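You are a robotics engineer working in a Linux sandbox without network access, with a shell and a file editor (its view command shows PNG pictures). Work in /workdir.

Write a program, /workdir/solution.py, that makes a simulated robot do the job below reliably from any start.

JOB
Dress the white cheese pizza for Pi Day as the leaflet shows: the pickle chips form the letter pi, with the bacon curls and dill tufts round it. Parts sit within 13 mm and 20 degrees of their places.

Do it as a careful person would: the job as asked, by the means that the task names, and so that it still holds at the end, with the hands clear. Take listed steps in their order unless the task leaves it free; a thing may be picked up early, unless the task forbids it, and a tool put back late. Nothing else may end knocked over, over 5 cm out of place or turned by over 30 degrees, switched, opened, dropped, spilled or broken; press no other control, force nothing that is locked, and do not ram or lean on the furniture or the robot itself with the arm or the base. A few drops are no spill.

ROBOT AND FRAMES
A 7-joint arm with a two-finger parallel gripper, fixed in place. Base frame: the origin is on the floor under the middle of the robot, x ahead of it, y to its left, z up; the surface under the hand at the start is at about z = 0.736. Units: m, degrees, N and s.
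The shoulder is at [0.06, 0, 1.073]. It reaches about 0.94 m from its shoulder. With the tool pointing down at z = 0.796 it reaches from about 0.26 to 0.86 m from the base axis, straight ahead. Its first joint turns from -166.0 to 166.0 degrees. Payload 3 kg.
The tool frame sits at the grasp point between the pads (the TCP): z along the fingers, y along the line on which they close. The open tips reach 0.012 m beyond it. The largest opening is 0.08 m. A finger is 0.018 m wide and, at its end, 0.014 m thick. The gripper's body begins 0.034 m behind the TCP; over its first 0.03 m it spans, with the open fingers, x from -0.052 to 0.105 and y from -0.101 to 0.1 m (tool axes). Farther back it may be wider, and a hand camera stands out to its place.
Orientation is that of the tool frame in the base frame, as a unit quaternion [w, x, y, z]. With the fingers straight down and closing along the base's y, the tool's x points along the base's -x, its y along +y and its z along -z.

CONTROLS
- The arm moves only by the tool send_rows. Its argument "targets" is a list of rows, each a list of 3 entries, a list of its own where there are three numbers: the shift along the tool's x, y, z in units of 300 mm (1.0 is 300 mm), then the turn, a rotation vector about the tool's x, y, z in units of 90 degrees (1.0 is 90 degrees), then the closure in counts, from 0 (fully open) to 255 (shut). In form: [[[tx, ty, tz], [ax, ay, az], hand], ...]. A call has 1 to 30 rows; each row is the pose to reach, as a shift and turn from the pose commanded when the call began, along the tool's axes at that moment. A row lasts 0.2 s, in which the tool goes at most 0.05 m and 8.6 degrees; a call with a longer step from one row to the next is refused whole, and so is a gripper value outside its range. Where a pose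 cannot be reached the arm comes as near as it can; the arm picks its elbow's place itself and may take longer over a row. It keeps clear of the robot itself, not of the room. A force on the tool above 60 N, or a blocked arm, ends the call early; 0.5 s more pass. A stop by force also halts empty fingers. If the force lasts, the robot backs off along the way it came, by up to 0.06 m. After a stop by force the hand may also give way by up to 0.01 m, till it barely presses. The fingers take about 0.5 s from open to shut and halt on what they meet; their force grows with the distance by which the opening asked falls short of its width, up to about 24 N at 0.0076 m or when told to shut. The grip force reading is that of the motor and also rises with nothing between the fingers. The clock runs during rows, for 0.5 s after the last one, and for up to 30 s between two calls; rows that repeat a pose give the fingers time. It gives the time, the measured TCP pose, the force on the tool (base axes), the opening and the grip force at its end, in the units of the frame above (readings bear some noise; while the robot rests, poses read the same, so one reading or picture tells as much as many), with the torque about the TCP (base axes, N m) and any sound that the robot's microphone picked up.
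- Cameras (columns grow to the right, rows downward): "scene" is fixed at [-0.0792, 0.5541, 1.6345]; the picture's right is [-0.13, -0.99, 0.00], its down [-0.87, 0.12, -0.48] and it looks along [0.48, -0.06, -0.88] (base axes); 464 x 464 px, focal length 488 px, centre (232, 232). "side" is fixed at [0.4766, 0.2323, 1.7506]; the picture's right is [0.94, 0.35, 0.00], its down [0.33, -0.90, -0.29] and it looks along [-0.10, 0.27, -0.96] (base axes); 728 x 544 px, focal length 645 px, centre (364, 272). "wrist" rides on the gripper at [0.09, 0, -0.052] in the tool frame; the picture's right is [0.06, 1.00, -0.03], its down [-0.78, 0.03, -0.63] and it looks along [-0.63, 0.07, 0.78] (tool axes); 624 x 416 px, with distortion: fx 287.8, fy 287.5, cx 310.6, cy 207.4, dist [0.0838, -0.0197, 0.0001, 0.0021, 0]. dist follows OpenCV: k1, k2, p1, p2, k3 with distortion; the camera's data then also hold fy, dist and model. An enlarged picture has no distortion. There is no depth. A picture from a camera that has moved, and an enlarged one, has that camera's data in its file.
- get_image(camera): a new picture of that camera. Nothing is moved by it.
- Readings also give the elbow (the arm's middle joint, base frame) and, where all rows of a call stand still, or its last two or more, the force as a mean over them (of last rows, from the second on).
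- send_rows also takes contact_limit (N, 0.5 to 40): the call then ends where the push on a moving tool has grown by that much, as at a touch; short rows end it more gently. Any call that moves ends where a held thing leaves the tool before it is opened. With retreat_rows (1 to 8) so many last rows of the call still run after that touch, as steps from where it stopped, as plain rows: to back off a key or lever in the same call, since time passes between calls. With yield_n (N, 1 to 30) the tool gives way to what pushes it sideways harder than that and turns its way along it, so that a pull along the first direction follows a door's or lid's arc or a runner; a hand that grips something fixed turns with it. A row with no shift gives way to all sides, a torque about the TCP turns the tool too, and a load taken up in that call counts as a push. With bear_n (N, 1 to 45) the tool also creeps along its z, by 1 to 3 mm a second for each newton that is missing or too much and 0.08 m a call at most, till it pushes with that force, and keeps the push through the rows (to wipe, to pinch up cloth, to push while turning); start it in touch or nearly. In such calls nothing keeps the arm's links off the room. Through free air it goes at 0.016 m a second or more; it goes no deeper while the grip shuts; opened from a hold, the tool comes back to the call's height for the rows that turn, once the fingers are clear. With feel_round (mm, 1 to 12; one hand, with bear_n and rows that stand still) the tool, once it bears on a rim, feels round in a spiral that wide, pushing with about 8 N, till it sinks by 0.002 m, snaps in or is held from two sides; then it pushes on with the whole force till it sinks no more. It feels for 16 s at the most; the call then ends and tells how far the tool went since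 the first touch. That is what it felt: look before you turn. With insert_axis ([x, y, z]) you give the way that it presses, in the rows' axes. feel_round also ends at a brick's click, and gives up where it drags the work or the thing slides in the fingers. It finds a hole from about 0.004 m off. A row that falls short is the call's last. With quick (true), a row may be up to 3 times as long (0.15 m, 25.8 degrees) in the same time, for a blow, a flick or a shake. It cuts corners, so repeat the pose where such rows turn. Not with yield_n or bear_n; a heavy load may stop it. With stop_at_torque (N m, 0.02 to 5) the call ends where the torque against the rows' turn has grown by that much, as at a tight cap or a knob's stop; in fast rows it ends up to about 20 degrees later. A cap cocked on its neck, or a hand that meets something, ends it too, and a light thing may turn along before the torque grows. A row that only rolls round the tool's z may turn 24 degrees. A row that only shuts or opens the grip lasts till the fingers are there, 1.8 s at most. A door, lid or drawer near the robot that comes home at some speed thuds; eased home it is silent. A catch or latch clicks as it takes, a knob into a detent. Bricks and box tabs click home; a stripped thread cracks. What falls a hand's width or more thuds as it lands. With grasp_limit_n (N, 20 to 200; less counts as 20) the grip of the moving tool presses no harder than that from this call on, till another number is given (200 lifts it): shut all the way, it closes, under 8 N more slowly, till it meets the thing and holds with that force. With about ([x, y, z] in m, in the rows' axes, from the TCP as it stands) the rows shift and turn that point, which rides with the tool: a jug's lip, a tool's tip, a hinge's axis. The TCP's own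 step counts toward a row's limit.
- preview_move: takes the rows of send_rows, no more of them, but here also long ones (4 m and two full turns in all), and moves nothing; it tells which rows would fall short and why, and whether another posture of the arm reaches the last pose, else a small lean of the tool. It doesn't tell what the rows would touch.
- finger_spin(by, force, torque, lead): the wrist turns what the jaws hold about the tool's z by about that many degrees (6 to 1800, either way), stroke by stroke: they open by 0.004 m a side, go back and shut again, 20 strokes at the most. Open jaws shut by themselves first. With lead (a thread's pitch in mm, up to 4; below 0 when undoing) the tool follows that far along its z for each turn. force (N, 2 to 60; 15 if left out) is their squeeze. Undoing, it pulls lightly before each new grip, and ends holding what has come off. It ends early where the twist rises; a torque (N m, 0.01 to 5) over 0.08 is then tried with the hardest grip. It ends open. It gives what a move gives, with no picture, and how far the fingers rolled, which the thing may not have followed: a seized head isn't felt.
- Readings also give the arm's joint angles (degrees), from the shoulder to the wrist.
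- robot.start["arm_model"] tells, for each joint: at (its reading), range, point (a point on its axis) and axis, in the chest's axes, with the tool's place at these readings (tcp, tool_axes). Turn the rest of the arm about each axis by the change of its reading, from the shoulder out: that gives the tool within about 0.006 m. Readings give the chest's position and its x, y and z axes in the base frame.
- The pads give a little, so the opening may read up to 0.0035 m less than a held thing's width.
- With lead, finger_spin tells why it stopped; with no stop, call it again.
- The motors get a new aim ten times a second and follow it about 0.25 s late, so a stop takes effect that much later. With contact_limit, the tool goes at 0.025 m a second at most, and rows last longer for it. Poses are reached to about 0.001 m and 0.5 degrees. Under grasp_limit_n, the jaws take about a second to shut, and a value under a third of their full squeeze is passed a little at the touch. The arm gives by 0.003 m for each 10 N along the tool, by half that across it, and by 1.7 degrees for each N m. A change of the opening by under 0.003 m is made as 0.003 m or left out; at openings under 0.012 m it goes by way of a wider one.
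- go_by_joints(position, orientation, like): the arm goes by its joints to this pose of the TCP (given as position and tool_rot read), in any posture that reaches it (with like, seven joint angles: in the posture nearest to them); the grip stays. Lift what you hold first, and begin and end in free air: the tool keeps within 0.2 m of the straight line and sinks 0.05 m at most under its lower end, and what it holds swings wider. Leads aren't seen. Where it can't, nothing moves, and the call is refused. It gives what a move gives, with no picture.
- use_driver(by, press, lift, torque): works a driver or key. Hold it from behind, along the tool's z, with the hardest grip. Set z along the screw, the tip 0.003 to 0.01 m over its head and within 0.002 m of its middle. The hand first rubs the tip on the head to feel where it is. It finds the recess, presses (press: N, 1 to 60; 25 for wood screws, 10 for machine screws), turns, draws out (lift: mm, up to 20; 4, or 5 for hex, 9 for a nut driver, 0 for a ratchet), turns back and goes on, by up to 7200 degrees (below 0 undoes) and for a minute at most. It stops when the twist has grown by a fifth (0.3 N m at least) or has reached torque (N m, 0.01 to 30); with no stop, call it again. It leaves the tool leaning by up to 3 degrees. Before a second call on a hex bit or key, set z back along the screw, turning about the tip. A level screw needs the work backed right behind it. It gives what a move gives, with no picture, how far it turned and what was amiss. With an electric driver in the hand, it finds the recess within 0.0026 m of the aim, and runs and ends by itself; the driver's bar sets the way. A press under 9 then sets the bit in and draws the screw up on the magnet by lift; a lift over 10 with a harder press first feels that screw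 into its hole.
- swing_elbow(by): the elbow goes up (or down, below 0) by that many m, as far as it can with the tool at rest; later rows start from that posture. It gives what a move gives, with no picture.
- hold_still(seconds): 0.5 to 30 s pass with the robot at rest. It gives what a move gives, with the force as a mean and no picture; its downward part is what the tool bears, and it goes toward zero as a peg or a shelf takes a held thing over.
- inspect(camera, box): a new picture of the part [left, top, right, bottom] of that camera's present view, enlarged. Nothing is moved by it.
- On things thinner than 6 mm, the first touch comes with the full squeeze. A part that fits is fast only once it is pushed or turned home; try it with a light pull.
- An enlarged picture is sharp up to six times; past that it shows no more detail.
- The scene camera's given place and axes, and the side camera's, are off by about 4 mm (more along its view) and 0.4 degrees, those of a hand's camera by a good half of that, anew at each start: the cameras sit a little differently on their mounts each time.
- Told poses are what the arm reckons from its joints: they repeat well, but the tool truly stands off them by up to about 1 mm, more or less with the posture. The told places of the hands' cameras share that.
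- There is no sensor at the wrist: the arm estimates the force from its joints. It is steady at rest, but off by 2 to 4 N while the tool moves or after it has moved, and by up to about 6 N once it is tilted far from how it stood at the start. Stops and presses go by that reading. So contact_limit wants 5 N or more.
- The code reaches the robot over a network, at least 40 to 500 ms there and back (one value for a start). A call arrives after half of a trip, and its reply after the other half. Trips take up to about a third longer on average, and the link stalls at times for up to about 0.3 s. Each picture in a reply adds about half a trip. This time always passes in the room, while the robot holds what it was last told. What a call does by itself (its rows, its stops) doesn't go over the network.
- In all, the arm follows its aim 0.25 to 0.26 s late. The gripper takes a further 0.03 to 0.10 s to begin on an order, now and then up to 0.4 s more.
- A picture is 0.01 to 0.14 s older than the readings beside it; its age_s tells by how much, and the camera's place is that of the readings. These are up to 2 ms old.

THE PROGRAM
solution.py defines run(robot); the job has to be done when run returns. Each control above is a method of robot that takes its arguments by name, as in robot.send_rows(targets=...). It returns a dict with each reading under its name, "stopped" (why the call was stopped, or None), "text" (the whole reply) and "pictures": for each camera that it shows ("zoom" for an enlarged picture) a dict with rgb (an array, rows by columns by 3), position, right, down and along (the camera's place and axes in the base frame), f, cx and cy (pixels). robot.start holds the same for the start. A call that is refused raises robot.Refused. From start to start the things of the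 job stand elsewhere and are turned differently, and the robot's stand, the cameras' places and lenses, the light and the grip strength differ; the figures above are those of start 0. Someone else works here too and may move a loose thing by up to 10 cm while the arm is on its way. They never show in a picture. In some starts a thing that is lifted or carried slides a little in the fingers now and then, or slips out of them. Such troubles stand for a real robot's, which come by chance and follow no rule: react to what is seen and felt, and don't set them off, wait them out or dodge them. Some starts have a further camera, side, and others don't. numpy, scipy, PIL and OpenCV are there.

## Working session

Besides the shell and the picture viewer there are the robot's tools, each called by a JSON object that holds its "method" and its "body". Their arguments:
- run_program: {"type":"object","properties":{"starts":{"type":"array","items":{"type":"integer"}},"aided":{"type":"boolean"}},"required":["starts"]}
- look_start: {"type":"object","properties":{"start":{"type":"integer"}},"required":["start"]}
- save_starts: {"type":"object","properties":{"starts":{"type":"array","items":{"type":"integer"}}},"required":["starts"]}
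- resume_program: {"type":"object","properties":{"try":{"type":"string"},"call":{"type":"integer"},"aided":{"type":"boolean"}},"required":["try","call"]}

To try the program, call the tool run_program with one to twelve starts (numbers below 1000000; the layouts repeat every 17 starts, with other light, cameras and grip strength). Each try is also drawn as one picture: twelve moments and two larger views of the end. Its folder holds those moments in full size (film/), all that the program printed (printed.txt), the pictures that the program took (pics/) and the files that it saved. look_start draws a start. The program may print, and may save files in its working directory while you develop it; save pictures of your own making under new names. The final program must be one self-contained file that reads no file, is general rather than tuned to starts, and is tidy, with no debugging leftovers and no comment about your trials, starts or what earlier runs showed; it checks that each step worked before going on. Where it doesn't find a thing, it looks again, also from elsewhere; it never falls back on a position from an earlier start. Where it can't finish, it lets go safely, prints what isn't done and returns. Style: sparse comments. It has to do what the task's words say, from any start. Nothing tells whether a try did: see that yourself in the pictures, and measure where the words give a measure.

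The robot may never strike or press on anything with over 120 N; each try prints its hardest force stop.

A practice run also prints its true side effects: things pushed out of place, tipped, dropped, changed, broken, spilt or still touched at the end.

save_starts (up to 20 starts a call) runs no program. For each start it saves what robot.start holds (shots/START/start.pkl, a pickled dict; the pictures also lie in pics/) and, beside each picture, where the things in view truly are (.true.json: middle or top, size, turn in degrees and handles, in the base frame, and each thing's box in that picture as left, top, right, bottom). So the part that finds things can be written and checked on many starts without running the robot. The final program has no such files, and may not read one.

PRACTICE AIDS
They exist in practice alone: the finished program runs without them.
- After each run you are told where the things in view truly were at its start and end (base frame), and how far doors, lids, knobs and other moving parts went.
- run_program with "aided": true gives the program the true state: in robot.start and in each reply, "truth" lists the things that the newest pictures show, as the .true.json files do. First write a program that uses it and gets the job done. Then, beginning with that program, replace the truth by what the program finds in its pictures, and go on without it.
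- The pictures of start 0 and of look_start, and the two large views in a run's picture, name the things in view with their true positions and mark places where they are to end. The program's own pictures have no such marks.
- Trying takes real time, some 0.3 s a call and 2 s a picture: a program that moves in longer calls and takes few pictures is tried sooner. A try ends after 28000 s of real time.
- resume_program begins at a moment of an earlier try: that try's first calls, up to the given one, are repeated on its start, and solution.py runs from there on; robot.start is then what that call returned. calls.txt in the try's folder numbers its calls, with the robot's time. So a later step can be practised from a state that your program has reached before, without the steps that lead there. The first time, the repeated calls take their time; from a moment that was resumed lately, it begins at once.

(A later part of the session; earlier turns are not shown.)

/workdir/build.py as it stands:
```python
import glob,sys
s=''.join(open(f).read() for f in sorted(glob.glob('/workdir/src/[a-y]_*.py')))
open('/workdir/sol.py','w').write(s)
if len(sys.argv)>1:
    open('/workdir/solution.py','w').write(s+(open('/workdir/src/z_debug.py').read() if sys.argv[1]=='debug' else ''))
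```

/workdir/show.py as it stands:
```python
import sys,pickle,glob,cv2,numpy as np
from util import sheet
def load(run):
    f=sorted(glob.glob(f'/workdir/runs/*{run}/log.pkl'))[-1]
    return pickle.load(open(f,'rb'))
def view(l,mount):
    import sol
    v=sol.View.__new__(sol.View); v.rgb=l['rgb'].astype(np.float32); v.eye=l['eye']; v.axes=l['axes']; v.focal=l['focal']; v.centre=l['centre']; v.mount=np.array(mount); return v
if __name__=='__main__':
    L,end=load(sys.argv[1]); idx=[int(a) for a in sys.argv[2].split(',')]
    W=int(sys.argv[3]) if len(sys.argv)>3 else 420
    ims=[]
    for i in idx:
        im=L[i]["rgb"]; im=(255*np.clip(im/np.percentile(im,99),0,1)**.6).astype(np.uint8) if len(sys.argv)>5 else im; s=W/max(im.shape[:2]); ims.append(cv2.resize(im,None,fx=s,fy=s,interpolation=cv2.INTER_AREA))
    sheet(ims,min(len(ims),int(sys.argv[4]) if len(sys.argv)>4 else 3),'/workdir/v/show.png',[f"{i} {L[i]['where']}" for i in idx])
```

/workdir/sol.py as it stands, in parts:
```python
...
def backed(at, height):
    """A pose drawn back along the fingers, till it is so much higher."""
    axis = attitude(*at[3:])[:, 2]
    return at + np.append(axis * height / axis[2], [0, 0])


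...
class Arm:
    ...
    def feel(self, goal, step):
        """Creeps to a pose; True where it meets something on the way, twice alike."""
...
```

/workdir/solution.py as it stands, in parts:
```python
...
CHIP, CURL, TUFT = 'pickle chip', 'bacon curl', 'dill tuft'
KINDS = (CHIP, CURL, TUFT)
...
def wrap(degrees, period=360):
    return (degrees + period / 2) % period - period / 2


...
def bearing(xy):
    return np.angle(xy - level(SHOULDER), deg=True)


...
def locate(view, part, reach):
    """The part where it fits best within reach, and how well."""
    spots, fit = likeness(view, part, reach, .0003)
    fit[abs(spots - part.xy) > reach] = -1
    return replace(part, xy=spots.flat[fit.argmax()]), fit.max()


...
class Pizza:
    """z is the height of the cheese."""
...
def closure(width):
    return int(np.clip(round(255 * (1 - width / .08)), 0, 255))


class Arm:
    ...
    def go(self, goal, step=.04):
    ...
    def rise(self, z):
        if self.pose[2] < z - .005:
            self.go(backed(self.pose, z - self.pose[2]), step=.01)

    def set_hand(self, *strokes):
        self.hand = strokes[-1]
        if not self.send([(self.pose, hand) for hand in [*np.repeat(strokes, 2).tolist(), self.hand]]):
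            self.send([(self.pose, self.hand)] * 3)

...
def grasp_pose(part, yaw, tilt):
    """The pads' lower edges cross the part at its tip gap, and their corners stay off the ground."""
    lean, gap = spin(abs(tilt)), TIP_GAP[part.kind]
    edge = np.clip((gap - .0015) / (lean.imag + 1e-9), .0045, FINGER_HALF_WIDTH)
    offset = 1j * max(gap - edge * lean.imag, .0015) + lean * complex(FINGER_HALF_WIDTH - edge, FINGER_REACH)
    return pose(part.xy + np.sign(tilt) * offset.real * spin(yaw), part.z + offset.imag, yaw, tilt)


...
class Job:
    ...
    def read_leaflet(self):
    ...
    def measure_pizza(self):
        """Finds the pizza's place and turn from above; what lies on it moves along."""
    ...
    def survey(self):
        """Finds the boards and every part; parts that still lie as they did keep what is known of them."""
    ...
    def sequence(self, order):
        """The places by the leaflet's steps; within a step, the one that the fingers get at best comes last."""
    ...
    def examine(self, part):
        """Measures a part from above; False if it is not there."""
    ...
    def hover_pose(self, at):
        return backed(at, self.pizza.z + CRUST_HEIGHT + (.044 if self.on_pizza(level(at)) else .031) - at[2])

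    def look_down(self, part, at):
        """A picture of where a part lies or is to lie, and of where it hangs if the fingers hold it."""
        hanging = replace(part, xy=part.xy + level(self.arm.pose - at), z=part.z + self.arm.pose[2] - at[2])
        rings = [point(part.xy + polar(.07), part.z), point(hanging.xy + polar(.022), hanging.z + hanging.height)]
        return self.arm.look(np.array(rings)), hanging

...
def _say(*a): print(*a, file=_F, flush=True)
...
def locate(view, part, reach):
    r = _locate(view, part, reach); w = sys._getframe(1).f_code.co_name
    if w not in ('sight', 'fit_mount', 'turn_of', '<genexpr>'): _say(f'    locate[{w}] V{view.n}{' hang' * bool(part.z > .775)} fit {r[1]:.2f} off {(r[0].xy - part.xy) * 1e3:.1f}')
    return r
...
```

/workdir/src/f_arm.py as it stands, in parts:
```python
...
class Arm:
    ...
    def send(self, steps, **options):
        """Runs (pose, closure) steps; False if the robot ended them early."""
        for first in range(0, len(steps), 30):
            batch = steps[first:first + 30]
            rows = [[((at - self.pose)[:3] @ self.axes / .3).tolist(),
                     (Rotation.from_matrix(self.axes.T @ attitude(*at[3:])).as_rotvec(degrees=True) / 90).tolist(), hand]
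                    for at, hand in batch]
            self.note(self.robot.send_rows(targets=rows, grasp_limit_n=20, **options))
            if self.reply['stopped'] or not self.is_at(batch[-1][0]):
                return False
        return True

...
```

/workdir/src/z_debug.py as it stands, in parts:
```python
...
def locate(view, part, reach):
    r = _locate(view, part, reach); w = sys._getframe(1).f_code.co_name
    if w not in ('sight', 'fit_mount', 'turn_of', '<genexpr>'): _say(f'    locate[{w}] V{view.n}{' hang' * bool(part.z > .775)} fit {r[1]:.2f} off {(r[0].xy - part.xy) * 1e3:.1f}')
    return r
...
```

View /workdir/v/show.png

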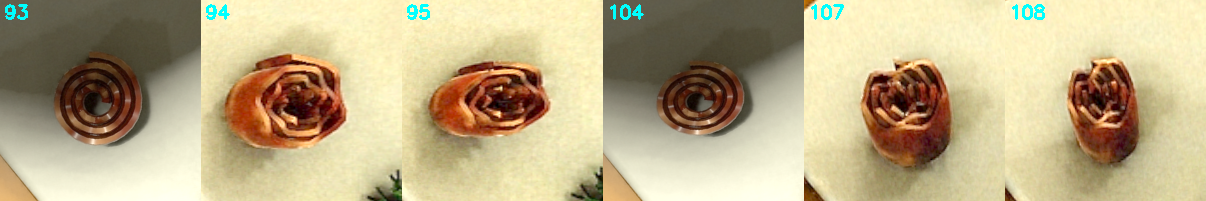

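```bash
cd /workdir && for r in 018 019 020 021 022 023 024 025 026 027 028 029 030 031; do f=runs/${r}_start33/trace.txt; [ -f $f ] || continue; echo "$r: $(wc -l < $f) limit:$(grep -c grasp_limit_n runs/${r}_start33/solution.py)"; grep -E "[/f](1[5-9]|[2-9][0-9])\.[0-9]" $f | cut -c1-150 | head -7; done; grep -n "grasp_limit" runs/02[0-8]_start33/solution.py runs/030_start33/solution.py | cut -c1-220; sed -n 268,271p runs/033_start40/calls.txt | cut -c1-200
```

```text
020: 7 limit:0
021: 0 limit:0
022: 36 limit:0
023: 36 limit:0
024: 26 limit:0
025: 15 limit:1
026: 31 limit:1
V13 gap 0.5 d45 w21 21.3/44.7 up 21.1/43.1 -> off 0.3 dturn 0 up 0.73 down 0.36
V37 gap 1.5 d145 w21 18.4/31.2 up 18.5/31.6 -> off 2.6 dturn -7 up 0.67 down 0.34
027: 19 limit:2
028: 40 limit:3
029: 46 limit:1
V16 g5.5 d62 t-28 w20.8 20.7/43.1 up 20.7/42.8 off 0.3 dturn -14 up 0.70
V112 g5.5 d135 t-18 w21 21.3/44.5 up 21.3/44.3 off 0.4 dturn -4 up 0.73
V121 g5.5 d135 t-28 w21 21.3/43.2 up 21.3/43.7 off 1.1 dturn -4 up 0.72
V130 g5.5 d135 t-38 w21 21.3/44.0 up 21.3/44.4 off 0.9 dturn -2 up 0.71
030: 46 limit:1
V9 g1.5 d140 w24.2 24.8/4.5 (24.8/18.5) tilt 1 dz 3 off 2 dt -1 
V19 g0.4 d140 w25.1 24.4/39.8 (24.4/39.6) tilt 2 dz 4 off 1 dt 0 
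V24 g0.4 d140 w24.2 24.2/43.5 (24.2/43.0) tilt 4 dz 3 off 1 dt -1 
V30 g1.5 d0 w21.3 22.2/5.3 (22.0/18.8) tilt 0 dz 0 off 1 dt 0 
V33 g1.5 d69 w21.3 19.7/36.6 (21.5/38.8) tilt 1 dz -2 off 2 dt -1 
V34 g1.5 d92 w21.3 20.0/38.1 (21.1/41.5) tilt 0 dz 0 off 1 dt 0 
V35 g1.5 d115 w21.3 19.8/36.3 (19.8/37.3) tilt 0 dz 0 off 1 dt 4 
031: 42 limit:1
V31 g3 d35 w20 23.9/16.8 tilt 36 dz 5 off 5 dt -3 
V34 g3 d140 w20 24.8/17.8 tilt 1 dz 3 off 1 dt 0 
V37 g1.5 d35 w20 24.3/17.7 tilt 4 dz 5 off 1 dt -2 
V40 g1.5 d140 w20 24.8/18.1 tilt 2 dz 3 off 1 dt 0 
runs/025_start33/solution.py:1208:                arm.hand = closure(-w / 1000); arm.send([(arm.pose, arm.hand)] * 4, grasp_limit_n=20)
runs/026_start33/solution.py:1218:                arm.hand = closure(-w / 1000); arm.send([(arm.pose, arm.hand)] * 4, grasp_limit_n=20)
runs/027_start33/solution.py:1199:            arm.send([(arm.pose, h) for h in seq], grasp_limit_n=20)
runs/027_start33/solution.py:1226:                arm.hand = closure(-w / 1000); arm.send([(arm.pose, arm.hand)] * 4, grasp_limit_n=20)
runs/028_start33/solution.py:1199:            arm.send([(arm.pose, h) for h in seq], grasp_limit_n=20)
runs/028_start33/solution.py:1225:                arm.hand = h = closure(w / 1000); arm.send([(arm.pose, h - k) for k in (26, 26, 13, 13, 0, 0, 0)], grasp_limit_n=20)
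runs/028_start33/solution.py:1227:                arm.hand = closure(-w / 1000); arm.send([(arm.pose, arm.hand)] * 4, grasp_limit_n=20)
runs/030_start33/solution.py:1218:            arm.hand += 39; arm.send([(arm.pose, arm.hand)] * 3, grasp_limit_n=20)
268 473.9 s send_rows
269 475.9 s send_rows
270 478.4 s send_rows
271 479.8 s send_rows
```

```bash
cd /workdir && sed -i "s/part.z > .775/part.z > .79/" src/z_debug.py && for s in 34 39 37; do echo "== $s"; python tr.py 033_start$s | grep -v "^examine  <curl\|^C chip.* V[0-9]*:.[0-9]*/[0-4]$" | sed 's/measure_pizza V[0-9]* <[^>]*>//; s/unknown.*//' | cut -c1-135 | tail -n +2 | head -38; done
```

```text
== 34
C chip .162,.647 t159 > .500,.447 c2.5 y119>103 @115s V28:.74/1 V29:.73/1 PICK-NO CARRY-NO
review  @125s  survey parts [13, 3, 3] 
examine  <chip .163,.648 tNone> @141s V40:.90/0
C chip .314,.672 t44 > .491,.584 c2.0 y39>138 @242s V61:.60/1 f0.6 V62:.10/7 V64:.39/8
examine  <chip .484,.589 tNone> @263s V67:.90/8
examine  <chip .348,.716 tNone> @330s V82:.90/1
examine  <chip .186,.768 tNone> @355s V89:.90/2
review  @384s  survey parts [13, 3, 3] 
C curl .658,.317 t336 > .541,.470 c1.8 y126>113 @405s V104:.78/3 f7.7 V105:.12/8 V107:.75/2
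C curl .644,.357 t22 > .412,.545 c0.6 y189>130 @424s V109:.81/0 f6.4 V110:.13/12 V112:.64/1
C curl .690,.416 t181 > .537,.596 c1.0 y67>209 @446s V114:.81/0 f7.0 V115:.06/10 V117:.80/1
review  @466s  survey parts [13, 3, 3] 
examine  <tuft .712,.289 tNone> @489s V129:.89/1
C tuft .713,.290 t198 > .500,.612 c5.4 y66>191 drop4 @492s V130:.89/1 f7.0 V131:.12/12 V133:.80/4
examine  <tuft .497,.611 tNone> @513s V134:.83/2 V135:.85/1
examine  <tuft .729,.353 tNone> @516s V136:.89/1
C tuft .729,.353 t149 > .567,.567 c4.9 y10>184 drop4 @519s V137:.89/0 f5.0 V138:.18/1 PIZZA_STAYED-NO
put_back  @538s CARRY-NO
review  @549s  survey parts [13, 3, 3] 
examine  <tuft .499,.612 t324> @573s V151:.84/1 V152:.82/1 V153:.84/1
examine  <tuft .498,.613 tNone> @579s V154:.82/0 V155:.83/0 V156:.85/0
C tuft .499,.612 tNone > .246,.591 c2.7 y56>74 @584s V157:.85/1 #422feel:TOUCH f0.5 V158:-0.03/12 V160:.87/1
examine  <tuft .245,.590 tNone> @606s V161:.89/1
C tuft .246,.591 t341 > .567,.567 c4.2 y203>185 drop4 @608s V162:.88/1 f7.6 V163:.22/12 PIZZA_STAYED-NO
put_back  @621s CARRY-NO
review  @630s  survey parts [13, 3, 3] 
C tuft .245,.591 t341 > .570,.568 c5.0 y27>10 drop4 @652s V176:.87/1 f6.3 V177:.20/10 PIZZA_STAYED-NO
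put_back  @667s CARRY-NO
review  @677s  survey parts [13, 3, 3] 
C tuft .245,.592 t341 > .570,.568 c5.0 y27>10 drop4 @701s V190:.88/1 f7.0 V191:.19/10 V193:.83/0
examine  <tuft .570,.568 tNone> @721s V194:.87/1
C tuft .729,.353 t149 > .439,.468 c2.2 y18>193 @725s V195:.88/1 f7.2 V196:.13/8 V198:.86/4
examine  <tuft .435,.466 tNone> @748s V199:.87/2
review  @750s  survey parts [13, 3, 3] 
examine  <tuft .436,.467 t322> @777s V211:.85/1
examine  <tuft .571,.568 t325> @778s V212:.87/0
examine  <tuft .743,.421 tNone> @780s V213:.89/1
C tuft .744,.422 t7 > .638,.296 c9.4 y54>49 tilt7 @783s V214:.87/1 f6.0 V215:.08/11 V217:.86/2
== 39
review  @361s  survey parts [13, 3, 3] 
C curl .664,.336 t225 > .574,.499 c0.8 y19>139 @381s V85:.80/1 f6.6 V86:.10/7 V88:.75/3
C curl .714,.374 t151 > .420,.525 c1.3 y156>-10 @404s V90:.83/0 f10.7 V91:.06/12 V93:.74/1
C curl .785,.416 t231 > .675,.332 c7.9 y180>178 tilt-18 @430s V95:.83/1 f6.3 V96:.09/6 V98:.82/1
C curl .675,.332 t229 > .522,.625 c0.8 y-14>102 @448s V99:.83/0 f6.9 V100:.06/12 V102:.75/1
review  @472s  survey parts [13, 3, 3] 
examine  <tuft .710,.292 tNone> @496s V114:.88/3
C tuft .712,.291 t148 > .480,.626 c5.8 y194>30 drop5 @499s V115:.86/1 f7.1 V116:.13/11 V118:.84/1
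examine  <tuft .480,.626 tNone> @520s V119:.87/0
examine  <tuft .768,.319 tNone> @524s V120:.88/2
C tuft .770,.318 t99 > .563,.606 c3.9 y142>27 drop5 @528s V121:.86/0 f7.1 V122:.07/7 PIZZA_STAYED-NO
put_back  @541s CARRY-NO
review  @552s  survey parts [13, 3, 3] 
examine  <tuft .480,.627 t346> @577s V135:.86/1
C tuft .770,.318 t99 > .562,.607 c4.1 y142>27 drop5 @578s V136:.86/1 f12.5 V137:.04/12 V139:.84/4
examine  <tuft .565,.610 tNone> @599s V140:.85/1
examine  <tuft .828,.351 tNone> @604s V141:.88/3
C tuft .831,.351 t317 > .473,.465 c7.6 y186>213 tilt-23 @608s V142:.88/1 f13.6 V143:.08/12 #419feel:TOUCH V145:.86/2
examine  <tuft .475,.466 tNone> @627s V146:.88/2
review  @628s  survey parts [13, 3, 3] 
examine  <tuft .566,.611 t345> @655s V158:.85/1
examine  <tuft .480,.627 t346> @657s V159:.86/1
examine  <tuft .475,.467 t351> @659s V160:.87/2
let_go  @661s real 880s cpu 26s
== 37
C chip .246,.637 t94 > .500,.526 c3.4 y112>170 @122s V24:.65/0 V25:.63/0 PICK-NO CARRY-NO
review  @135s  survey parts [13, 3, 3] 
examine  <chip .246,.636 tNone> @158s V36:.85/1
C chip .200,.765 t159 > .525,.511 c2.8 y154>147 @387s V69:.77/0 V70:.06/5 V72:.32/1 CARRY-NO
review  @419s  survey parts [13, 3, 3] 
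examine  <chip .414,.730 tNone> @471s V87:.88/2
review  @568s  survey parts [13, 3, 3] 
C curl .704,.274 t205 > .589,.409 c2.7 y45>172 @595s V109:.85/1 f2.8 V110:.07/12 V112:.78/1
C curl .734,.302 t3 > .454,.461 c0.5 y170>139 @625s V114:.83/2 f3.3 V115:.07/12 V117:.65/2
C curl .765,.367 t269 > .568,.530 c2.4 y161>224 tilt-7 @654s V119:.82/1 f3.1 V120:.11/5 V122:.77/1
review  @679s  survey parts [13, 3, 3] 
examine  <tuft .751,.239 tNone> @716s V134:.89/4
C tuft .748,.237 t177 > .604,.503 c5.3 y45>200 drop4 @720s V135:.87/0 f2.7 V136:.74/12 PICK-NO CARRY-NO
review  @735s  survey parts [13, 3, 3] 
examine  <tuft .759,.258 tNone> @769s V148:.84/8 V149:.87/2 V150:.86/2
C tuft .753,.255 tNone > .685,.269 c0.0 y66>69 @780s V151:.78/6 V152:.79/12 PICK-NO CARRY-NO
review  @796s  survey parts [13, 3, 3] 
examine  <tuft .746,.265 tNone> @829s V164:.88/4
C tuft .743,.262 t241 > .604,.503 c5.0 y107>198 drop4 @833s V165:.88/1 f6.2 V166:.08/11 PIZZA_STAYED-NO
put_back  @851s CARRY-NO
review  @863s  survey parts [13, 3, 3] 
C tuft .742,.263 t241 > .605,.506 c5.0 y107>198 drop4 @896s V179:.88/0 f6.6 V180:.07/11 PIZZA_STAYED-NO
put_back  @915s CARRY-NO
review  @927s  survey parts [13, 3, 3] 
C tuft .742,.263 t241 > .605,.506 c5.0 y107>198 drop4 @960s V193:.88/1 f5.6 V194:.07/12 PIZZA_STAYED-NO
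put_back  @978s CARRY-NO
review  @990s  survey parts [13, 3, 3] 
C tuft .742,.262 t241 > .605,.506 c5.0 y107>198 drop4 @1023s V207:.87/1 f6.4 V208:.07/12 PIZZA_STAYED-NO
put_back  @1043s CARRY-NO
review  @1055s  survey parts [13, 3, 3] 
C tuft .742,.262 t241 > .529,.541 c5.5 y107>198 drop4 @1092s V221:.88/2 f19.1 V222:.07/12 V224:.73/12
examine  <tuft .517,.543 tNone> @1118s V225:.83/2 V226:.83/1 V227:.84/1
examine  <tuft .519,.544 tNone> @1128s V228:.83/1 V229:.83/1 V230:.83/0
C tuft .519,.543 tNone > .287,.595 c8.7 y60>79 @1136s V231:.79/4 #593feel:TOUCH #595feel:TOUCH PICK-NO CARRY-NO
review  @1152s  survey parts [13, 3, 3] 
examine  <tuft .521,.545 tNone> @1184s V243:.84/3
examine  <tuft .792,.294 tNone> @1186s V244:.88/4
C tuft .789,.291 t128 > .491,.390 c2.4 y180>24 @1190s V245:.87/2 f6.0 V246:.07/12 V248:.84/2
```

```bash
cd /workdir && python tr.py 033_start35 | grep -v "^examine  <curl\|^C chip.* \(V[0-9]*:\|h\).[0-9]*/[0-4]$\|^review.*13, 3, 3\|^examine  <tuft.*t[-0-9]" | sed 's/measure_pizza V[0-9]* <[^>]*>//; s/unknown.*//' | cut -c1-150 | tail -n +2 | head -44; grep -c "left the tool" runs/033*/trace.txt;  grep "left the tool" runs/033*/trace.txt | grep -v set_hand | cut -c1-200; grep -h -i "sound\|thud" runs/033*/trace.txt | head -3
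```

```text
examine  <chip .344,.727 tNone> @388s #199stand_back: V66:.92/1
C curl .597,.249 t332 > .434,.431 c2.0 y167>99 @486s V84:.84/3 f5.1 V85:.05/12 V87:.82/0
C curl .637,.248 t299 > .543,.499 c0.3 y49>14 @515s V89:.85/2 #269set_hand:LEFT V90:.72/2 PICK-NO CARRY-NO
C curl .637,.249 t125 > .544,.498 c0.9 y21>160 @570s V103:.75/1 V104:.74/1 PICK-NO CARRY-NO
C curl .637,.248 t120 > .543,.498 c0.9 y17>161 @626s V117:.75/1 V118:.75/0 PICK-NO CARRY-NO
C curl .638,.249 t136 > .543,.498 c0.8 y33>161 @685s V132:.73/2 V133:.73/0 PICK-NO CARRY-NO
C curl .637,.248 t130 > .544,.498 c0.8 y25>159 @740s V146:.73/1 #384set_hand:LEFT f15.4 V147:.11/8 V149:.69/1
C curl .703,.316 t167 > .436,.578 c0.7 y-16>81 @777s V152:.85/1 f16.0 V153:.19/12 V155:.74/1
examine  <tuft .626,.186 tNone> @850s V169:.88/2
C tuft .625,.185 t150 > .533,.458 c3.6 y16>130 drop4 @854s V170:.87/1 f5.9 V171:.06/12 PIZZA_STAYED-NO
put_back  @875s CARRY-NO
C tuft .626,.186 t150 > .533,.458 c3.5 y16>130 drop4 @929s V186:.88/1 f3.4 V187:.09/10 PIZZA_STAYED-NO
put_back  @952s CARRY-NO
C tuft .626,.186 t150 > .534,.458 c3.5 y16>130 drop4 @1006s V202:.87/2 f6.7 V203:.08/9 PIZZA_STAYED-NO
put_back  @1029s CARRY-NO
C tuft .625,.185 t150 > .533,.458 c3.3 y16>130 drop4 @1084s V218:.88/1 f5.3 V219:.14/12 PIZZA_STAYED-NO
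put_back  @1107s CARRY-NO
C tuft .625,.185 t150 > .533,.458 c3.6 y16>130 drop4 @1160s V234:.88/2 f3.6 V235:.10/12 PIZZA_STAYED-NO
put_back  @1182s CARRY-NO
C tuft .625,.186 t150 > .533,.458 c3.5 y16>130 drop4 @1236s V250:.88/2 f5.1 V251:.08/11 PIZZA_STAYED-NO
put_back  @1259s CARRY-NO
C tuft .624,.185 t150 > .538,.540 c5.5 y16>130 drop4 @1313s V266:.89/0 f3.5 V267:.11/12 V269:.82/3
examine  <tuft .540,.542 tNone> @1344s V270:.89/0
examine  <tuft .683,.214 tNone> @1346s V271:.89/2
C tuft .681,.213 t102 > .384,.517 c2.0 y-27>135 @1350s V272:.88/1 f3.9 V273:.09/5 #686go:LEFT V275:.22/8 CARRY-NO
review  @1382s  survey parts [13, 3, 2] 
examine  <tuft .740,.249 tNone> @1436s V296:.89/3
C tuft .739,.248 t320 > .384,.517 c1.7 y190>134 @1440s V297:.88/2 f2.9 V298:.11/12 V300:.85/1
examine  <tuft .384,.518 tNone> @1465s V301:.88/1
review  @1468s  survey parts [13, 3, 2] 
review  @1525s  survey parts [13, 3, 2] 
review  @1582s  survey parts [13, 3, 2] 
review  @1644s  survey parts [13, 3, 2] 
review  @1704s  survey parts [13, 3, 2] 
review  @1764s  survey parts [13, 3, 2] 
review  @1824s  survey parts [13, 3, 2] 
review  @1884s  survey parts [13, 3, 2] 
review  @1944s  survey parts [13, 3, 2] 
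review  @2004s  survey parts [13, 3, 2] 
review  @2064s  survey parts [13, 3, 2] 
review  @2124s  survey parts [13, 3, 2] 
review  @2184s  survey parts [13, 3, 2] 
review  @2245s  survey parts [13, 3, 2] 
review  @2305s  survey parts [13, 3, 2] 
runs/033_start34/trace.txt:0
runs/033_start35/trace.txt:3
runs/033_start37/trace.txt:0
runs/033_start38/trace.txt:1
runs/033_start39/trace.txt:2
runs/033_start40/trace.txt:2
runs/033_start35/trace.txt:    #686 go w19.8/20.1 f0.1 F[ 1.  0. -0.] q[ 52  36 -26 110  24  39   3] ODD ['stopped in row 5: the held thing left the tool; the commanded pose is now the measured one']
runs/033_start39/trace.txt:    #204 go w24.8/25.7 f5.9 F[-0.  0. -0.] q[ 76  72  15  50 -32  57 -98] ODD ['stopped in row 2: the held thing left the tool; the commanded pose is now the measured one']
```

```bash
cd /workdir && python show.py 033_start35 273,274,277,172,268,297 400 3 g; sed -n 683,687p runs/033_start35/calls.txt; grep -h -c "left the tool" runs/032*/trace.txt
```

```text
683 1366.7 s send_rows
684 1367.2 s inspect
685 1369.2 s send_rows
686 1373.6 s send_rows
687 1374.1 s inspect
2
0
```

View /workdir/v/show.png

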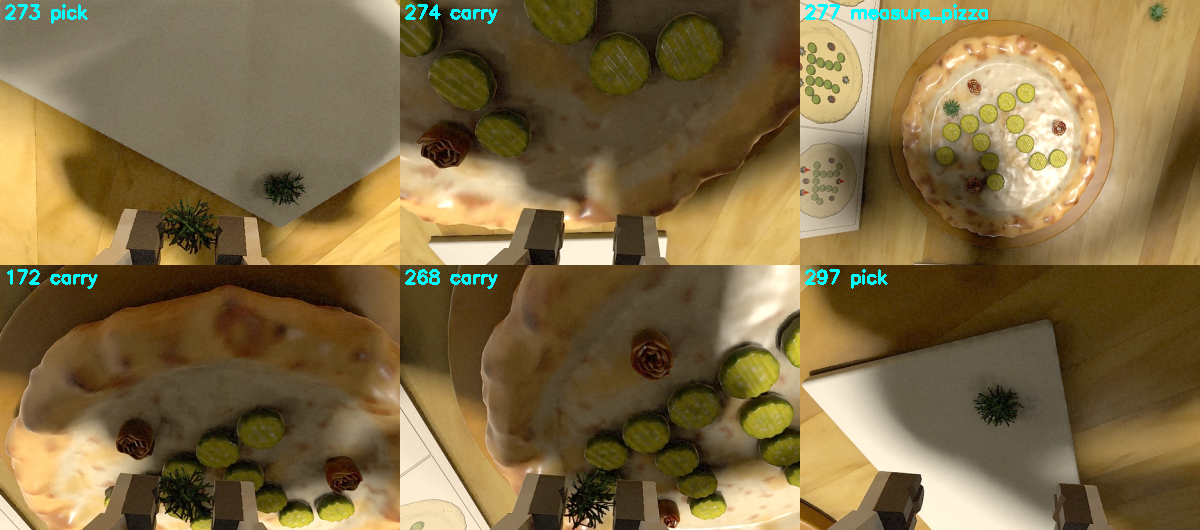

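```bash
cd /workdir && cat > xb.py <<'EOF'
# xb.py RUN body.py : experiment = program + debug wrapper + restored state + body(job, robot)
import sys,os,numpy as np
from show import load
os.system('python build.py debug')
L,e=load(sys.argv[1]); p=e['pizza']
s=open('solution.py').read()+f'''
def restore(robot):
    r0 = dict(robot.hold_still(seconds=.5)); r0['pictures'] = robot.get_image(camera='wrist')['pictures']; robot.start = r0
    j = Job(robot); j.arm.mount[:] = {list(map(float,e['mount']))}; j.board_z = {float(e['board_z'])}
    j.pizza = Pizza({complex(p['xy'])}, {float(p['z'])}, {float(p['radius'])}, {float(p['turn'])})
    j.arm.rise(.9); j.read_leaflet(); j.measure_pizza(); j.survey(); j.steps = j.sequence(list(KINDS))
    return j
def _run(robot): body(restore(robot), robot)
'''+open(sys.argv[2]).read()
open('solution.py','w').write(s)
EOF
cat > x1.py <<'EOF'
def body(j, robot):
    arm = j.arm
    for kind, ds in ((CHIP, (0, 45, 90, 135)), (CURL, (15, 60, 105, 150)), (TUFT, (47, 47, 40, 55))):
        parts = sorted((p for p in j.parts if p.kind == kind), key=lambda p: abs(p.xy))
        for k, d in enumerate(ds):
            part = parts[k % 2]
            if part.turn is None or kind == TUFT: j.examine(part)
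            yaw = bearing(part.xy) + 30 + wrap((part.turn or 0) + d - bearing(part.xy) - 30, 180)
            h = closure(part.radius * {CHIP: 2.03, CURL: 2.12, TUFT: 1.92}[kind])
            arm.hand = h - 20
            at = grasp_pose(part, yaw, 0); arm.go(j.hover_pose(at))
            part.xy = locate(j.look_down(part, at)[0], part, .012)[0].xy
            at = grasp_pose(part, yaw, 0); arm.go(at, step=.01)
            out = []; t0 = arm.reply['clock']
            for h in range(h, h + 16):
                arm.set_hand(h - 12, h)
                out.append(f"{80*(1-h/255)/part.radius/1e3:.2f}:{arm.reply['width']*1e3-80*(1-h/255):.1f}/{arm.reply['grip_force']}".replace('0.', '.'))
                if arm.reply['grip_force'] > 3.3: break
            _say('X', kind[-4:], d, *out[-7:], f"{(arm.reply['clock']-t0)/len(out):.1f}s")
            arm.set_hand(h - 19); arm.go(j.hover_pose(at), step=.01)
EOF
python xb.py 033_start40 x1.py; grep -m3 "^> \|#4" runs/033_start40/trace.txt | cut -c1-100; sed -n 38,50p runs/033_start40/calls.txt | tr '\n' ';'
```

```text
> carry  <chip 0.2925,0.5134 z0.7582 t123> <chip 0.5724,0.3289 z0.7794 t309> c2.3 y88>94 tilt0 drop0
    #47 set_hand w28.9/27.6 f0.1 F[-0. -1. -1.] q[ 57  33   8 122 -11  26 -14]  
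> review  @105s
38 87.3 s go_by_joints;39 88.6 s send_rows;40 88.9 s inspect;41 89.5 s inspect;42 90.0 s inspect;43 96.0 s send_rows;44 96.3 s inspect;45 98.4 s send_rows;46 100.4 s send_rows;47 102.7 s send_rows;48 104.9 s send_rows;49 105.2 s inspect;50 108.9 s send_rows;
```

{"method": "resume_program", "body": {"try": "033_start40", "call": 2, "aided": true}}

```text
start 40: the program ran to its end; ended at 459 s after 247 calls; force stops 1, the hardest at 60 N; side effects: none; picture: runs/034_start40/film.png
truly, at the start (base frame, m): pickle chip middle [0.291, 0.514, 0.762], turned -56.0 degrees; pickle chip middle [0.261, 0.563, 0.762], turned -104.0 degrees; pickle chip middle [0.235, 0.612, 0.762], turned 136.0 degrees; pickle chip middle [0.212, 0.659, 0.762], turned -157.0 degrees; pickle chip middle [0.34, 0.542, 0.762], turned 81.0 degrees; pickle chip middle [0.313, 0.589, 0.762], turned -64.0 degrees; pickle chip middle [0.285, 0.637, 0.762], turned -42.0 degrees; pickle chip middle [0.261, 0.689, 0.762], turned 141.0 degrees; pickle chip middle [0.39, 0.568, 0.762], turned -160.0 degrees; pickle chip middle [0.364, 0.616, 0.762], turned 125.0 degrees; pickle chip middle [0.335, 0.664, 0.762], turned -61.0 degrees; pickle chip middle [0.309, 0.714, 0.762], turned -125.0 degrees; pickle chip middle [0.438, 0.593, 0.762], turned 172.0 degrees; bacon curl middle [0.606, 0.148, 0.765], turned -11.0 degrees; bacon curl middle [0.67, 0.201, 0.765], turned -141.0 degrees; bacon curl middle [0.687, 0.253, 0.765], turned -69.0 degrees
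truly, at the end (base frame, m): pickle chip middle [0.316, 0.524, 0.762], turned -33.0 degrees; pickle chip middle [0.261, 0.561, 0.762], turned -104.0 degrees; pickle chip middle [0.236, 0.611, 0.762], turned 136.0 degrees; pickle chip middle [0.212, 0.658, 0.762], turned -157.0 degrees; pickle chip middle [0.341, 0.542, 0.762], turned 81.0 degrees; pickle chip middle [0.313, 0.588, 0.762], turned -64.0 degrees; pickle chip middle [0.286, 0.636, 0.762], turned -41.0 degrees; pickle chip middle [0.261, 0.688, 0.762], turned 141.0 degrees; pickle chip middle [0.39, 0.567, 0.762], turned -160.0 degrees; pickle chip middle [0.365, 0.615, 0.762], turned 125.0 degrees; pickle chip middle [0.335, 0.663, 0.762], turned -60.0 degrees; pickle chip middle [0.309, 0.713, 0.762], turned -124.0 degrees; pickle chip middle [0.438, 0.592, 0.762], turned 172.0 degrees; bacon curl middle [0.608, 0.148, 0.765], turned -11.0 degrees; bacon curl middle [0.67, 0.199, 0.765], turned -142.0 degrees; bacon curl middle [0.687, 0.253, 0.765], turned -69.0 degrees
```

```bash
cd /workdir && grep "^X" $(ls -d runs/* | tail -1)/trace.txt
```

```text
X chip 0 1.83:-1.9/1.2 1.81:-.2/1.2 1.79:-1.5/1.5 1.77:-1.6/2.7 1.75:-1.4/2.6 1.72:-1.6/1.4 1.70:-.3/.0 2.1s
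X chip 45 2.00:.4/.1 1.98:.7/.0 1.96:1.1/.1 1.94:1.4/.0 1.92:1.7/.1 1.90:-.9/1.1 1.88:-1.1/7.2 2.0s
X chip 90 1.83:1.2/.1 1.81:1.5/.1 1.79:1.7/.1 1.77:-1.0/.0 1.75:.4/.1 1.72:.7/.0 1.70:1.0/.0 2.0s
X chip 135 2.00:-.5/.0 1.98:.9/.1 1.96:1.3/.1 1.94:-.0/1.2 1.92:1.3/.1 1.90:-.1/1.1 1.88:-.9/8.5 1.9s
X curl 15 2.10:.9/.1 2.07:1.2/.2 2.05:-.2/.0 2.02:1.0/.1 1.99:1.3/.0 1.97:1.6/.0 1.94:-.1/5.3 2.0s
X curl 60 2.13:.9/.0 2.10:1.2/.0 2.07:1.5/.0 2.05:.3/1.0 2.02:-.0/2.8 1.99:-.7/1.2 1.9s
X curl 105 2.10:-1.0/.1 2.07:.3/.0 2.05:-.4/.0 2.02:1.0/.1 1.99:1.3/.0 1.97:1.6/.1 1.94:-.1/5.9 2.0s
X curl 150 2.13:-.4/.0 2.10:.9/.0 2.07:1.2/.1 2.05:1.5/.0 2.02:-.3/5.1 2.0s
X tuft 47 1.70:.0/.1 1.68:.3/.0 1.66:-.3/.0 1.63:1.0/.0 1.61:1.3/.0 1.58:1.6/.1 1.56:-1.0/.1 2.0s
X tuft 47 1.70:-1.0/.1 1.68:1.1/.0 1.66:1.5/.0 1.63:-1.1/.0 1.61:1.3/.1 1.58:1.6/.1 1.56:-1.2/.0 2.0s
X tuft 40 1.70:1.2/.1 1.68:1.5/.1 1.66:-1.0/.0 1.63:1.1/.0 1.61:1.4/.1 1.58:1.7/.0 1.56:-.8/.1 2.0s
X tuft 55 1.70:1.7/.1 1.68:-.9/.1 1.66:.3/.0 1.63:.6/.1 1.61:.9/.1 1.58:1.2/.1 1.56:1.5/.1 2.1s
```

```bash
cd /workdir && cat > x1.py <<'EOF'
def body(j, robot):
    arm = j.arm
    for kind, ds in ((CHIP, (0, 45, 90, 135)), (CURL, (15, 60, 105, 150)), (TUFT, (47, 47, 40, 55))):
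        parts = sorted((p for p in j.parts if p.kind == kind), key=lambda p: abs(p.xy))
        for k, d in enumerate(ds):
            part = parts[k % 2]
            if part.turn is None or kind == TUFT: j.examine(part)
            yaw = bearing(part.xy) + 30 + wrap((part.turn or 0) + d - bearing(part.xy) - 30, 180)
            h = closure(part.radius * {CHIP: 2.03, CURL: 2.12, TUFT: 1.92}[kind])
            arm.hand = h - 22
            at = grasp_pose(part, yaw, 0); arm.go(j.hover_pose(at))
            part.xy = locate(j.look_down(part, at)[0], part, .012)[0].xy
            at = grasp_pose(part, yaw, 0); arm.go(backed(at, .013), step=.01)
            if arm.feel(at, .003): return
            out = []; t0 = arm.reply['clock']
            for h in range(h, h + 14):
                arm.set_hand(h - 22, h)
                out.append(f"{80*(1-h/255)/part.radius/1e3:.2f}:{arm.reply['width']*1e3-80*(1-h/255):.1f}/{arm.reply['grip_force']}".replace('0.', '.'))
                if arm.reply['grip_force'] > 3.3: break
            _say('X', kind[-4:], d, part.turn, *out[-7:], f"V{j.look_down(part, at)[0].n}")
            arm.set_hand(h - 20); arm.go(j.hover_pose(at), step=.01)
EOF
python xb.py 033_start40 x1.py
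```

```text
(no output)
```

{"method": "resume_program", "body": {"try": "033_start40", "call": 2, "aided": true}}

```text
start 40: the program ran to its end; ended at 365 s after 202 calls; force stops 0; side effects: none; picture: runs/035_start40/film.png
truly, at the start (base frame, m): pickle chip middle [0.291, 0.514, 0.762], turned -56.0 degrees; pickle chip middle [0.261, 0.563, 0.762], turned -104.0 degrees; pickle chip middle [0.235, 0.612, 0.762], turned 136.0 degrees; pickle chip middle [0.212, 0.659, 0.762], turned -157.0 degrees; pickle chip middle [0.34, 0.542, 0.762], turned 81.0 degrees; pickle chip middle [0.313, 0.589, 0.762], turned -64.0 degrees; pickle chip middle [0.285, 0.637, 0.762], turned -42.0 degrees; pickle chip middle [0.261, 0.689, 0.762], turned 141.0 degrees; pickle chip middle [0.39, 0.568, 0.762], turned -160.0 degrees; pickle chip middle [0.364, 0.616, 0.762], turned 125.0 degrees; pickle chip middle [0.335, 0.664, 0.762], turned -61.0 degrees; pickle chip middle [0.309, 0.714, 0.762], turned -125.0 degrees; pickle chip middle [0.438, 0.593, 0.762], turned 172.0 degrees; bacon curl middle [0.606, 0.148, 0.765], turned -11.0 degrees; bacon curl middle [0.67, 0.201, 0.765], turned -141.0 degrees; bacon curl middle [0.687, 0.253, 0.765], turned -69.0 degrees
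truly, at the end (base frame, m): pickle chip middle [0.292, 0.515, 0.762], turned -57.0 degrees; pickle chip middle [0.259, 0.563, 0.762], turned -104.0 degrees; pickle chip middle [0.235, 0.612, 0.762], turned 136.0 degrees; pickle chip middle [0.212, 0.659, 0.762], turned -157.0 degrees; pickle chip middle [0.34, 0.542, 0.762], turned 81.0 degrees; pickle chip middle [0.313, 0.589, 0.762], turned -64.0 degrees; pickle chip middle [0.285, 0.637, 0.762], turned -42.0 degrees; pickle chip middle [0.261, 0.689, 0.762], turned 141.0 degrees; pickle chip middle [0.39, 0.568, 0.762], turned -160.0 degrees; pickle chip middle [0.364, 0.616, 0.762], turned 125.0 degrees; pickle chip middle [0.335, 0.664, 0.762], turned -61.0 degrees; pickle chip middle [0.309, 0.714, 0.762], turned -125.0 degrees; pickle chip middle [0.438, 0.593, 0.762], turned 172.0 degrees; bacon curl middle [0.607, 0.149, 0.765], turned -10.0 degrees; bacon curl middle [0.67, 0.2, 0.765], turned -142.0 degrees; bacon curl middle [0.687, 0.253, 0.765], turned -69.0 degrees
```

```bash
cd /workdir && grep "^X" $(ls -d runs/* | tail -1)/trace.txt
```

```text
X chip 0 123.0 2.01:1.1/.1 1.98:.3/.0 1.96:.7/.1 1.94:1.0/.0 1.92:1.3/.0 1.90:-1.4/2.9 1.88:-1.1/4.4 V11
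X chip 45 75.0 1.98:1.2/.1 1.96:-.4/.1 1.94:1.0/.1 1.92:.7/.0 1.90:1.0/.0 1.88:1.3/.1 1.85:-1.0/7.5 V16
X chip 90 123.0 2.03:-.4/.1 2.01:.7/.1 1.98:1.0/.1 1.96:.6/.1 1.94:.9/.1 1.92:1.2/.1 1.90:-1.6/3.7 V18
X chip 135 75.0 2.03:-.3/.1 2.01:1.1/.1 1.98:1.4/.0 1.96:.7/.0 1.94:1.0/.0 1.92:1.3/.0 1.90:-1.2/6.5 V20
X curl 15 350.0 2.13:.6/.1 2.10:.9/.1 2.07:1.2/.0 2.05:.5/.0 2.02:.9/.0 1.99:1.2/.0 1.97:-.9/9.5 V23
X curl 60 220.0 2.13:1.1/.1 2.10:.5/.2 2.07:.8/.1 2.05:1.1/.0 2.02:-.0/3.0 1.99:1.3/.1 1.97:-.4/9.6 V26
X curl 105 350.0 2.10:1.0/.0 2.07:1.3/.0 2.05:1.0/.1 2.02:1.4/.0 1.99:-.0/.9 1.97:1.5/.1 1.94:-.6/9.7 V28
X curl 150 220.0 2.13:1.3/.1 2.10:.5/.0 2.07:.8/.1 2.05:1.1/.0 2.02:-.8/9.2 V30
X tuft 47 160.0 1.92:.9/.1 1.90:1.2/.0 1.87:-.5/.0 1.85:.8/.0 1.82:1.5/.0 1.80:-.7/1.0 V33
X tuft 47 112.0 1.92:.7/.0 1.90:1.0/.0 1.87:1.3/.0 1.85:-.4/.1 1.82:-.7/8.1 V36
X tuft 40 166.0 1.92:.9/.0 1.90:1.2/.2 1.87:-.5/.0 1.85:-1.1/7.5 V39
X tuft 55 124.0 1.90:1.4/.0 1.87:-.4/.1 1.85:1.0/.0 1.82:1.4/.1 1.80:-.4/.1 1.78:.9/.1 1.75:-.8/12.2 V42
```

```bash
cd /workdir && cat > solution.py <<'EOF'
def run(robot):
    F = open('trace.txt', 'w')
    def rows(hs, dz=0, **k):
        r = robot.send_rows(targets=[[[0, 0, dz], [0, 0, 0], int(h)] for h in hs], **k)
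        return f"{r['width']*1e3-80*(1-hs[-1]/255):.1f}".replace('0.', '.')
    for name, k, dz in (('plain', {}, 0), ('moving', {}, .01), ('limit', dict(grasp_limit_n=20), 0), ('lifted', dict(grasp_limit_n=200), 0)):
        out = []
        for n in (4, 6, 10, 11, 12, 13, 15, 17, 20, 22, 24, 27, 32):
            rows([60] * 3, dz, **k)
            a = rows([150] * 3, -dz, **k)
            out.append(f"{n}:{a}>{rows([150 + n] * 3, dz, **k)}>{rows([150] * 3, -dz, **k)}")
        print(name, *out, file=F, flush=True)
EOF
```

```text
(no output)
```

{"method": "resume_program", "body": {"try": "033_start40", "call": 1}}

```text
start 40: the program ran to its end; ended at 345 s after 208 calls; force stops 0; side effects: none; picture: runs/036_start40/film.png
truly, at the start (base frame, m): pickle chip middle [0.291, 0.514, 0.762], turned -56.0 degrees; pickle chip middle [0.261, 0.563, 0.762], turned -104.0 degrees; pickle chip middle [0.235, 0.612, 0.762], turned 136.0 degrees; pickle chip middle [0.212, 0.659, 0.762], turned -157.0 degrees; pickle chip middle [0.34, 0.542, 0.762], turned 81.0 degrees; pickle chip middle [0.313, 0.589, 0.762], turned -64.0 degrees; pickle chip middle [0.285, 0.637, 0.762], turned -42.0 degrees; pickle chip middle [0.261, 0.689, 0.762], turned 141.0 degrees; pickle chip middle [0.39, 0.568, 0.762], turned -160.0 degrees; pickle chip middle [0.364, 0.616, 0.762], turned 125.0 degrees; pickle chip middle [0.335, 0.664, 0.762], turned -61.0 degrees; pickle chip middle [0.309, 0.714, 0.762], turned -125.0 degrees; pickle chip middle [0.438, 0.593, 0.762], turned 172.0 degrees; bacon curl middle [0.606, 0.148, 0.765], turned -11.0 degrees; bacon curl middle [0.67, 0.201, 0.765], turned -141.0 degrees; bacon curl middle [0.687, 0.253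, 0.765], turned -69.0 degrees
truly, at the end (base frame, m): pickle chip middle [0.291, 0.514, 0.762], turned -56.0 degrees; pickle chip middle [0.261, 0.563, 0.762], turned -104.0 degrees; pickle chip middle [0.235, 0.612, 0.762], turned 136.0 degrees; pickle chip middle [0.212, 0.659, 0.762], turned -157.0 degrees; pickle chip middle [0.34, 0.542, 0.762], turned 81.0 degrees; pickle chip middle [0.313, 0.589, 0.762], turned -64.0 degrees; pickle chip middle [0.285, 0.637, 0.762], turned -42.0 degrees; pickle chip middle [0.261, 0.689, 0.762], turned 141.0 degrees; pickle chip middle [0.39, 0.568, 0.762], turned -160.0 degrees; pickle chip middle [0.364, 0.616, 0.762], turned 125.0 degrees; pickle chip middle [0.335, 0.664, 0.762], turned -61.0 degrees; pickle chip middle [0.309, 0.714, 0.762], turned -125.0 degrees; pickle chip middle [0.438, 0.593, 0.762], turned 172.0 degrees; bacon curl middle [0.606, 0.148, 0.765], turned -11.0 degrees; bacon curl middle [0.67, 0.201, 0.765], turned -141.0 degrees; bacon curl middle [0.687, 0.253, 0.765], turned -69.0 degrees
```

```bash
cd /workdir && head -1 runs/033_start40/calls.txt; cat $(ls -d runs/* | tail -1)/trace.txt
```

```text
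1 1.7 s go_by_joints
plain 4:.1>1.3>.1 6:.1>-1.2>.1 10:.1>.1>.1 11:.1>.4>.1 12:.1>-.1>.1 13:.1>.2>.1 15:.1>-.1>.1 17:.1>.5>.1 20:.1>.3>.1 22:.1>-.0>.1 24:.1>-.4>.1 27:.1>-.5>.1 32:.1>.1>.1
moving 4:.1>1.3>.1 6:.1>-1.2>.1 10:.1>.1>.1 11:.1>.4>.1 12:.1>-.1>.1 13:.1>.2>.1 15:.1>-.1>.1 17:.1>.5>.1 20:.1>.3>.1 22:.1>-.0>.1 24:.1>-.4>.1 27:.1>-.5>.1 32:.1>.1>.1
limit 4:1.1>-.8>1.1 6:1.1>-.2>1.1 10:1.1>1.1>1.1 11:1.1>-.3>.3 12:1.3>-1.0>.3 13:1.3>-.7>.3 15:1.3>-.0>.4 17:1.4>.6>.4 20:1.4>-.2>-.4 22:1.6>-.3>-.3 24:1.8>.3>-.3 27:1.8>1.2>-.3 32:.1>1.1>.1
lifted 4:.1>1.3>.1 6:.1>-1.2>.1 10:.1>.1>.1 11:.1>.4>.1 12:.1>-.3>.1 13:.1>.0>.1 15:.1>-.3>.1 17:.1>.3>.1 20:.1>.2>.1 22:.1>-.2>.1 24:.1>.4>.1 27:.1>.3>.1 32:.1>.1>.1
```

```bash
cd /workdir && sed -i 's/targets=rows, grasp_limit_n=20, /targets=rows, /' src/f_arm.py && sed -i 's/arm.set_hand(h - 22, h)/arm.set_hand(h - 12, h)/' x1.py && python xb.py 033_start40 x1.py
```

```text
(no output)
```

{"method": "resume_program", "body": {"try": "033_start40", "call": 1, "aided": true}}

```text
start 40: the program ran to its end; ended at 446 s after 237 calls; force stops 0; side effects: none; picture: runs/037_start40/film.png
truly, at the start (base frame, m): pickle chip middle [0.291, 0.514, 0.762], turned -56.0 degrees; pickle chip middle [0.261, 0.563, 0.762], turned -104.0 degrees; pickle chip middle [0.235, 0.612, 0.762], turned 136.0 degrees; pickle chip middle [0.212, 0.659, 0.762], turned -157.0 degrees; pickle chip middle [0.34, 0.542, 0.762], turned 81.0 degrees; pickle chip middle [0.313, 0.589, 0.762], turned -64.0 degrees; pickle chip middle [0.285, 0.637, 0.762], turned -42.0 degrees; pickle chip middle [0.261, 0.689, 0.762], turned 141.0 degrees; pickle chip middle [0.39, 0.568, 0.762], turned -160.0 degrees; pickle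 chip middle [0.364, 0.616, 0.762], turned 125.0 degrees; pickle chip middle [0.335, 0.664, 0.762], turned -61.0 degrees; pickle chip middle [0.309, 0.714, 0.762], turned -125.0 degrees; pickle chip middle [0.438, 0.593, 0.762], turned 172.0 degrees; bacon curl middle [0.606, 0.148, 0.765], turned -11.0 degrees; bacon curl middle [0.67, 0.201, 0.765], turned -141.0 degrees; bacon curl middle [0.687, 0.253, 0.765], turned -69.0 degrees
truly, at the end (base frame, m): pickle chip middle [0.291, 0.515, 0.762], turned -49.0 degrees; pickle chip middle [0.26, 0.563, 0.762], turned -107.0 degrees; pickle chip middle [0.235, 0.612, 0.762], turned 136.0 degrees; pickle chip middle [0.212, 0.659, 0.762], turned -157.0 degrees; pickle chip middle [0.34, 0.542, 0.762], turned 81.0 degrees; pickle chip middle [0.313, 0.589, 0.762], turned -64.0 degrees; pickle chip middle [0.285, 0.637, 0.762], turned -42.0 degrees; pickle chip middle [0.261, 0.689, 0.762], turned 141.0 degrees; pickle chip middle [0.39, 0.568, 0.762], turned -160.0 degrees; pickle chip middle [0.364, 0.616, 0.762], turned 125.0 degrees; pickle chip middle [0.335, 0.664, 0.762], turned -61.0 degrees; pickle chip middle [0.309, 0.714, 0.762], turned -125.0 degrees; pickle chip middle [0.438, 0.593, 0.762], turned 172.0 degrees; bacon curl middle [0.608, 0.149, 0.765], turned -12.0 degrees; bacon curl middle [0.67, 0.201, 0.765], turned -142.0 degrees; bacon curl middle [0.687, 0.253, 0.765], turned -69.0 degrees
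```

```bash
cd /workdir && grep "^X" $(ls -d runs/* | tail -1)/trace.txt
```

```text
X chip 0 123.0 1.88:.2/1.1 1.86:-.5/.7 1.83:.0/.3 1.81:.5/.7 1.79:-.0/1.5 1.77:-1.6/1.8 1.75:.3/2.8 V11
X chip 45 75.0 1.99:-.2/.0 1.96:.2/.0 1.94:-.1/1.2 1.92:.2/.2 1.90:.5/.0 1.88:-.1/1.4 1.86:-1.0/8.9 V16
X chip 90 123.0 1.88:-.3/1.0 1.86:.4/.9 1.83:-.3/1.0 1.81:.1/1.1 1.79:-.2/1.9 1.77:.5/1.1 1.75:.3/4.0 V18
X chip 135 75.0 1.99:-.2/.0 1.96:.2/.0 1.94:.5/.2 1.92:-.0/1.2 1.90:-.2/.8 1.88:.1/1.1 1.86:-.8/8.9 V20
X curl 15 348.0 2.10:.0/.1 2.07:.3/.2 2.05:-.2/.0 2.02:.2/.0 1.99:.5/.0 1.97:-.1/1.9 1.94:-.6/1.7 V23
X curl 60 219.0 2.13:-.3/.2 2.10:.0/.1 2.07:.3/.0 2.05:-.1/1.8 2.02:.3/1.4 1.99:.3/3.0 1.97:.3/5.1 V26
X curl 105 348.0 2.10:-.3/.1 2.07:.0/.0 2.05:.3/.0 2.02:-.2/.2 1.99:.1/.5 1.97:-.1/2.8 1.94:-.6/11.1 V28
X curl 150 219.0 2.13:.1/.0 2.10:.4/.0 2.07:-.2/1.0 2.05:.3/.4 2.02:-.0/2.9 1.99:-.7/9.9 V30
X tuft 47 160.0 1.85:-.2/.0 1.82:.2/.1 1.80:.5/.2 1.78:-.2/.7 1.75:.1/.2 1.73:.4/.1 1.70:.8/7.2 V33
X tuft 47 112.0 1.92:-.3/.0 1.90:.0/.1 1.87:.3/.0 1.85:-.2/.0 1.82:.2/.1 1.80:.5/.1 1.78:.3/3.6 V36
X tuft 40 170.0 1.75:-.1/.0 1.73:.2/.2 1.70:.0/3.0 1.68:-.2/.0 1.66:.2/.0 1.63:.5/.0 1.61:-.3/.0 V39
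X tuft 55 125.0 1.92:.2/.2 1.90:-.3/.1 1.87:.0/.0 1.85:.3/.1 1.82:-.3/.1 1.80:-.0/.1 1.78:-1.1/56.2 V42
```

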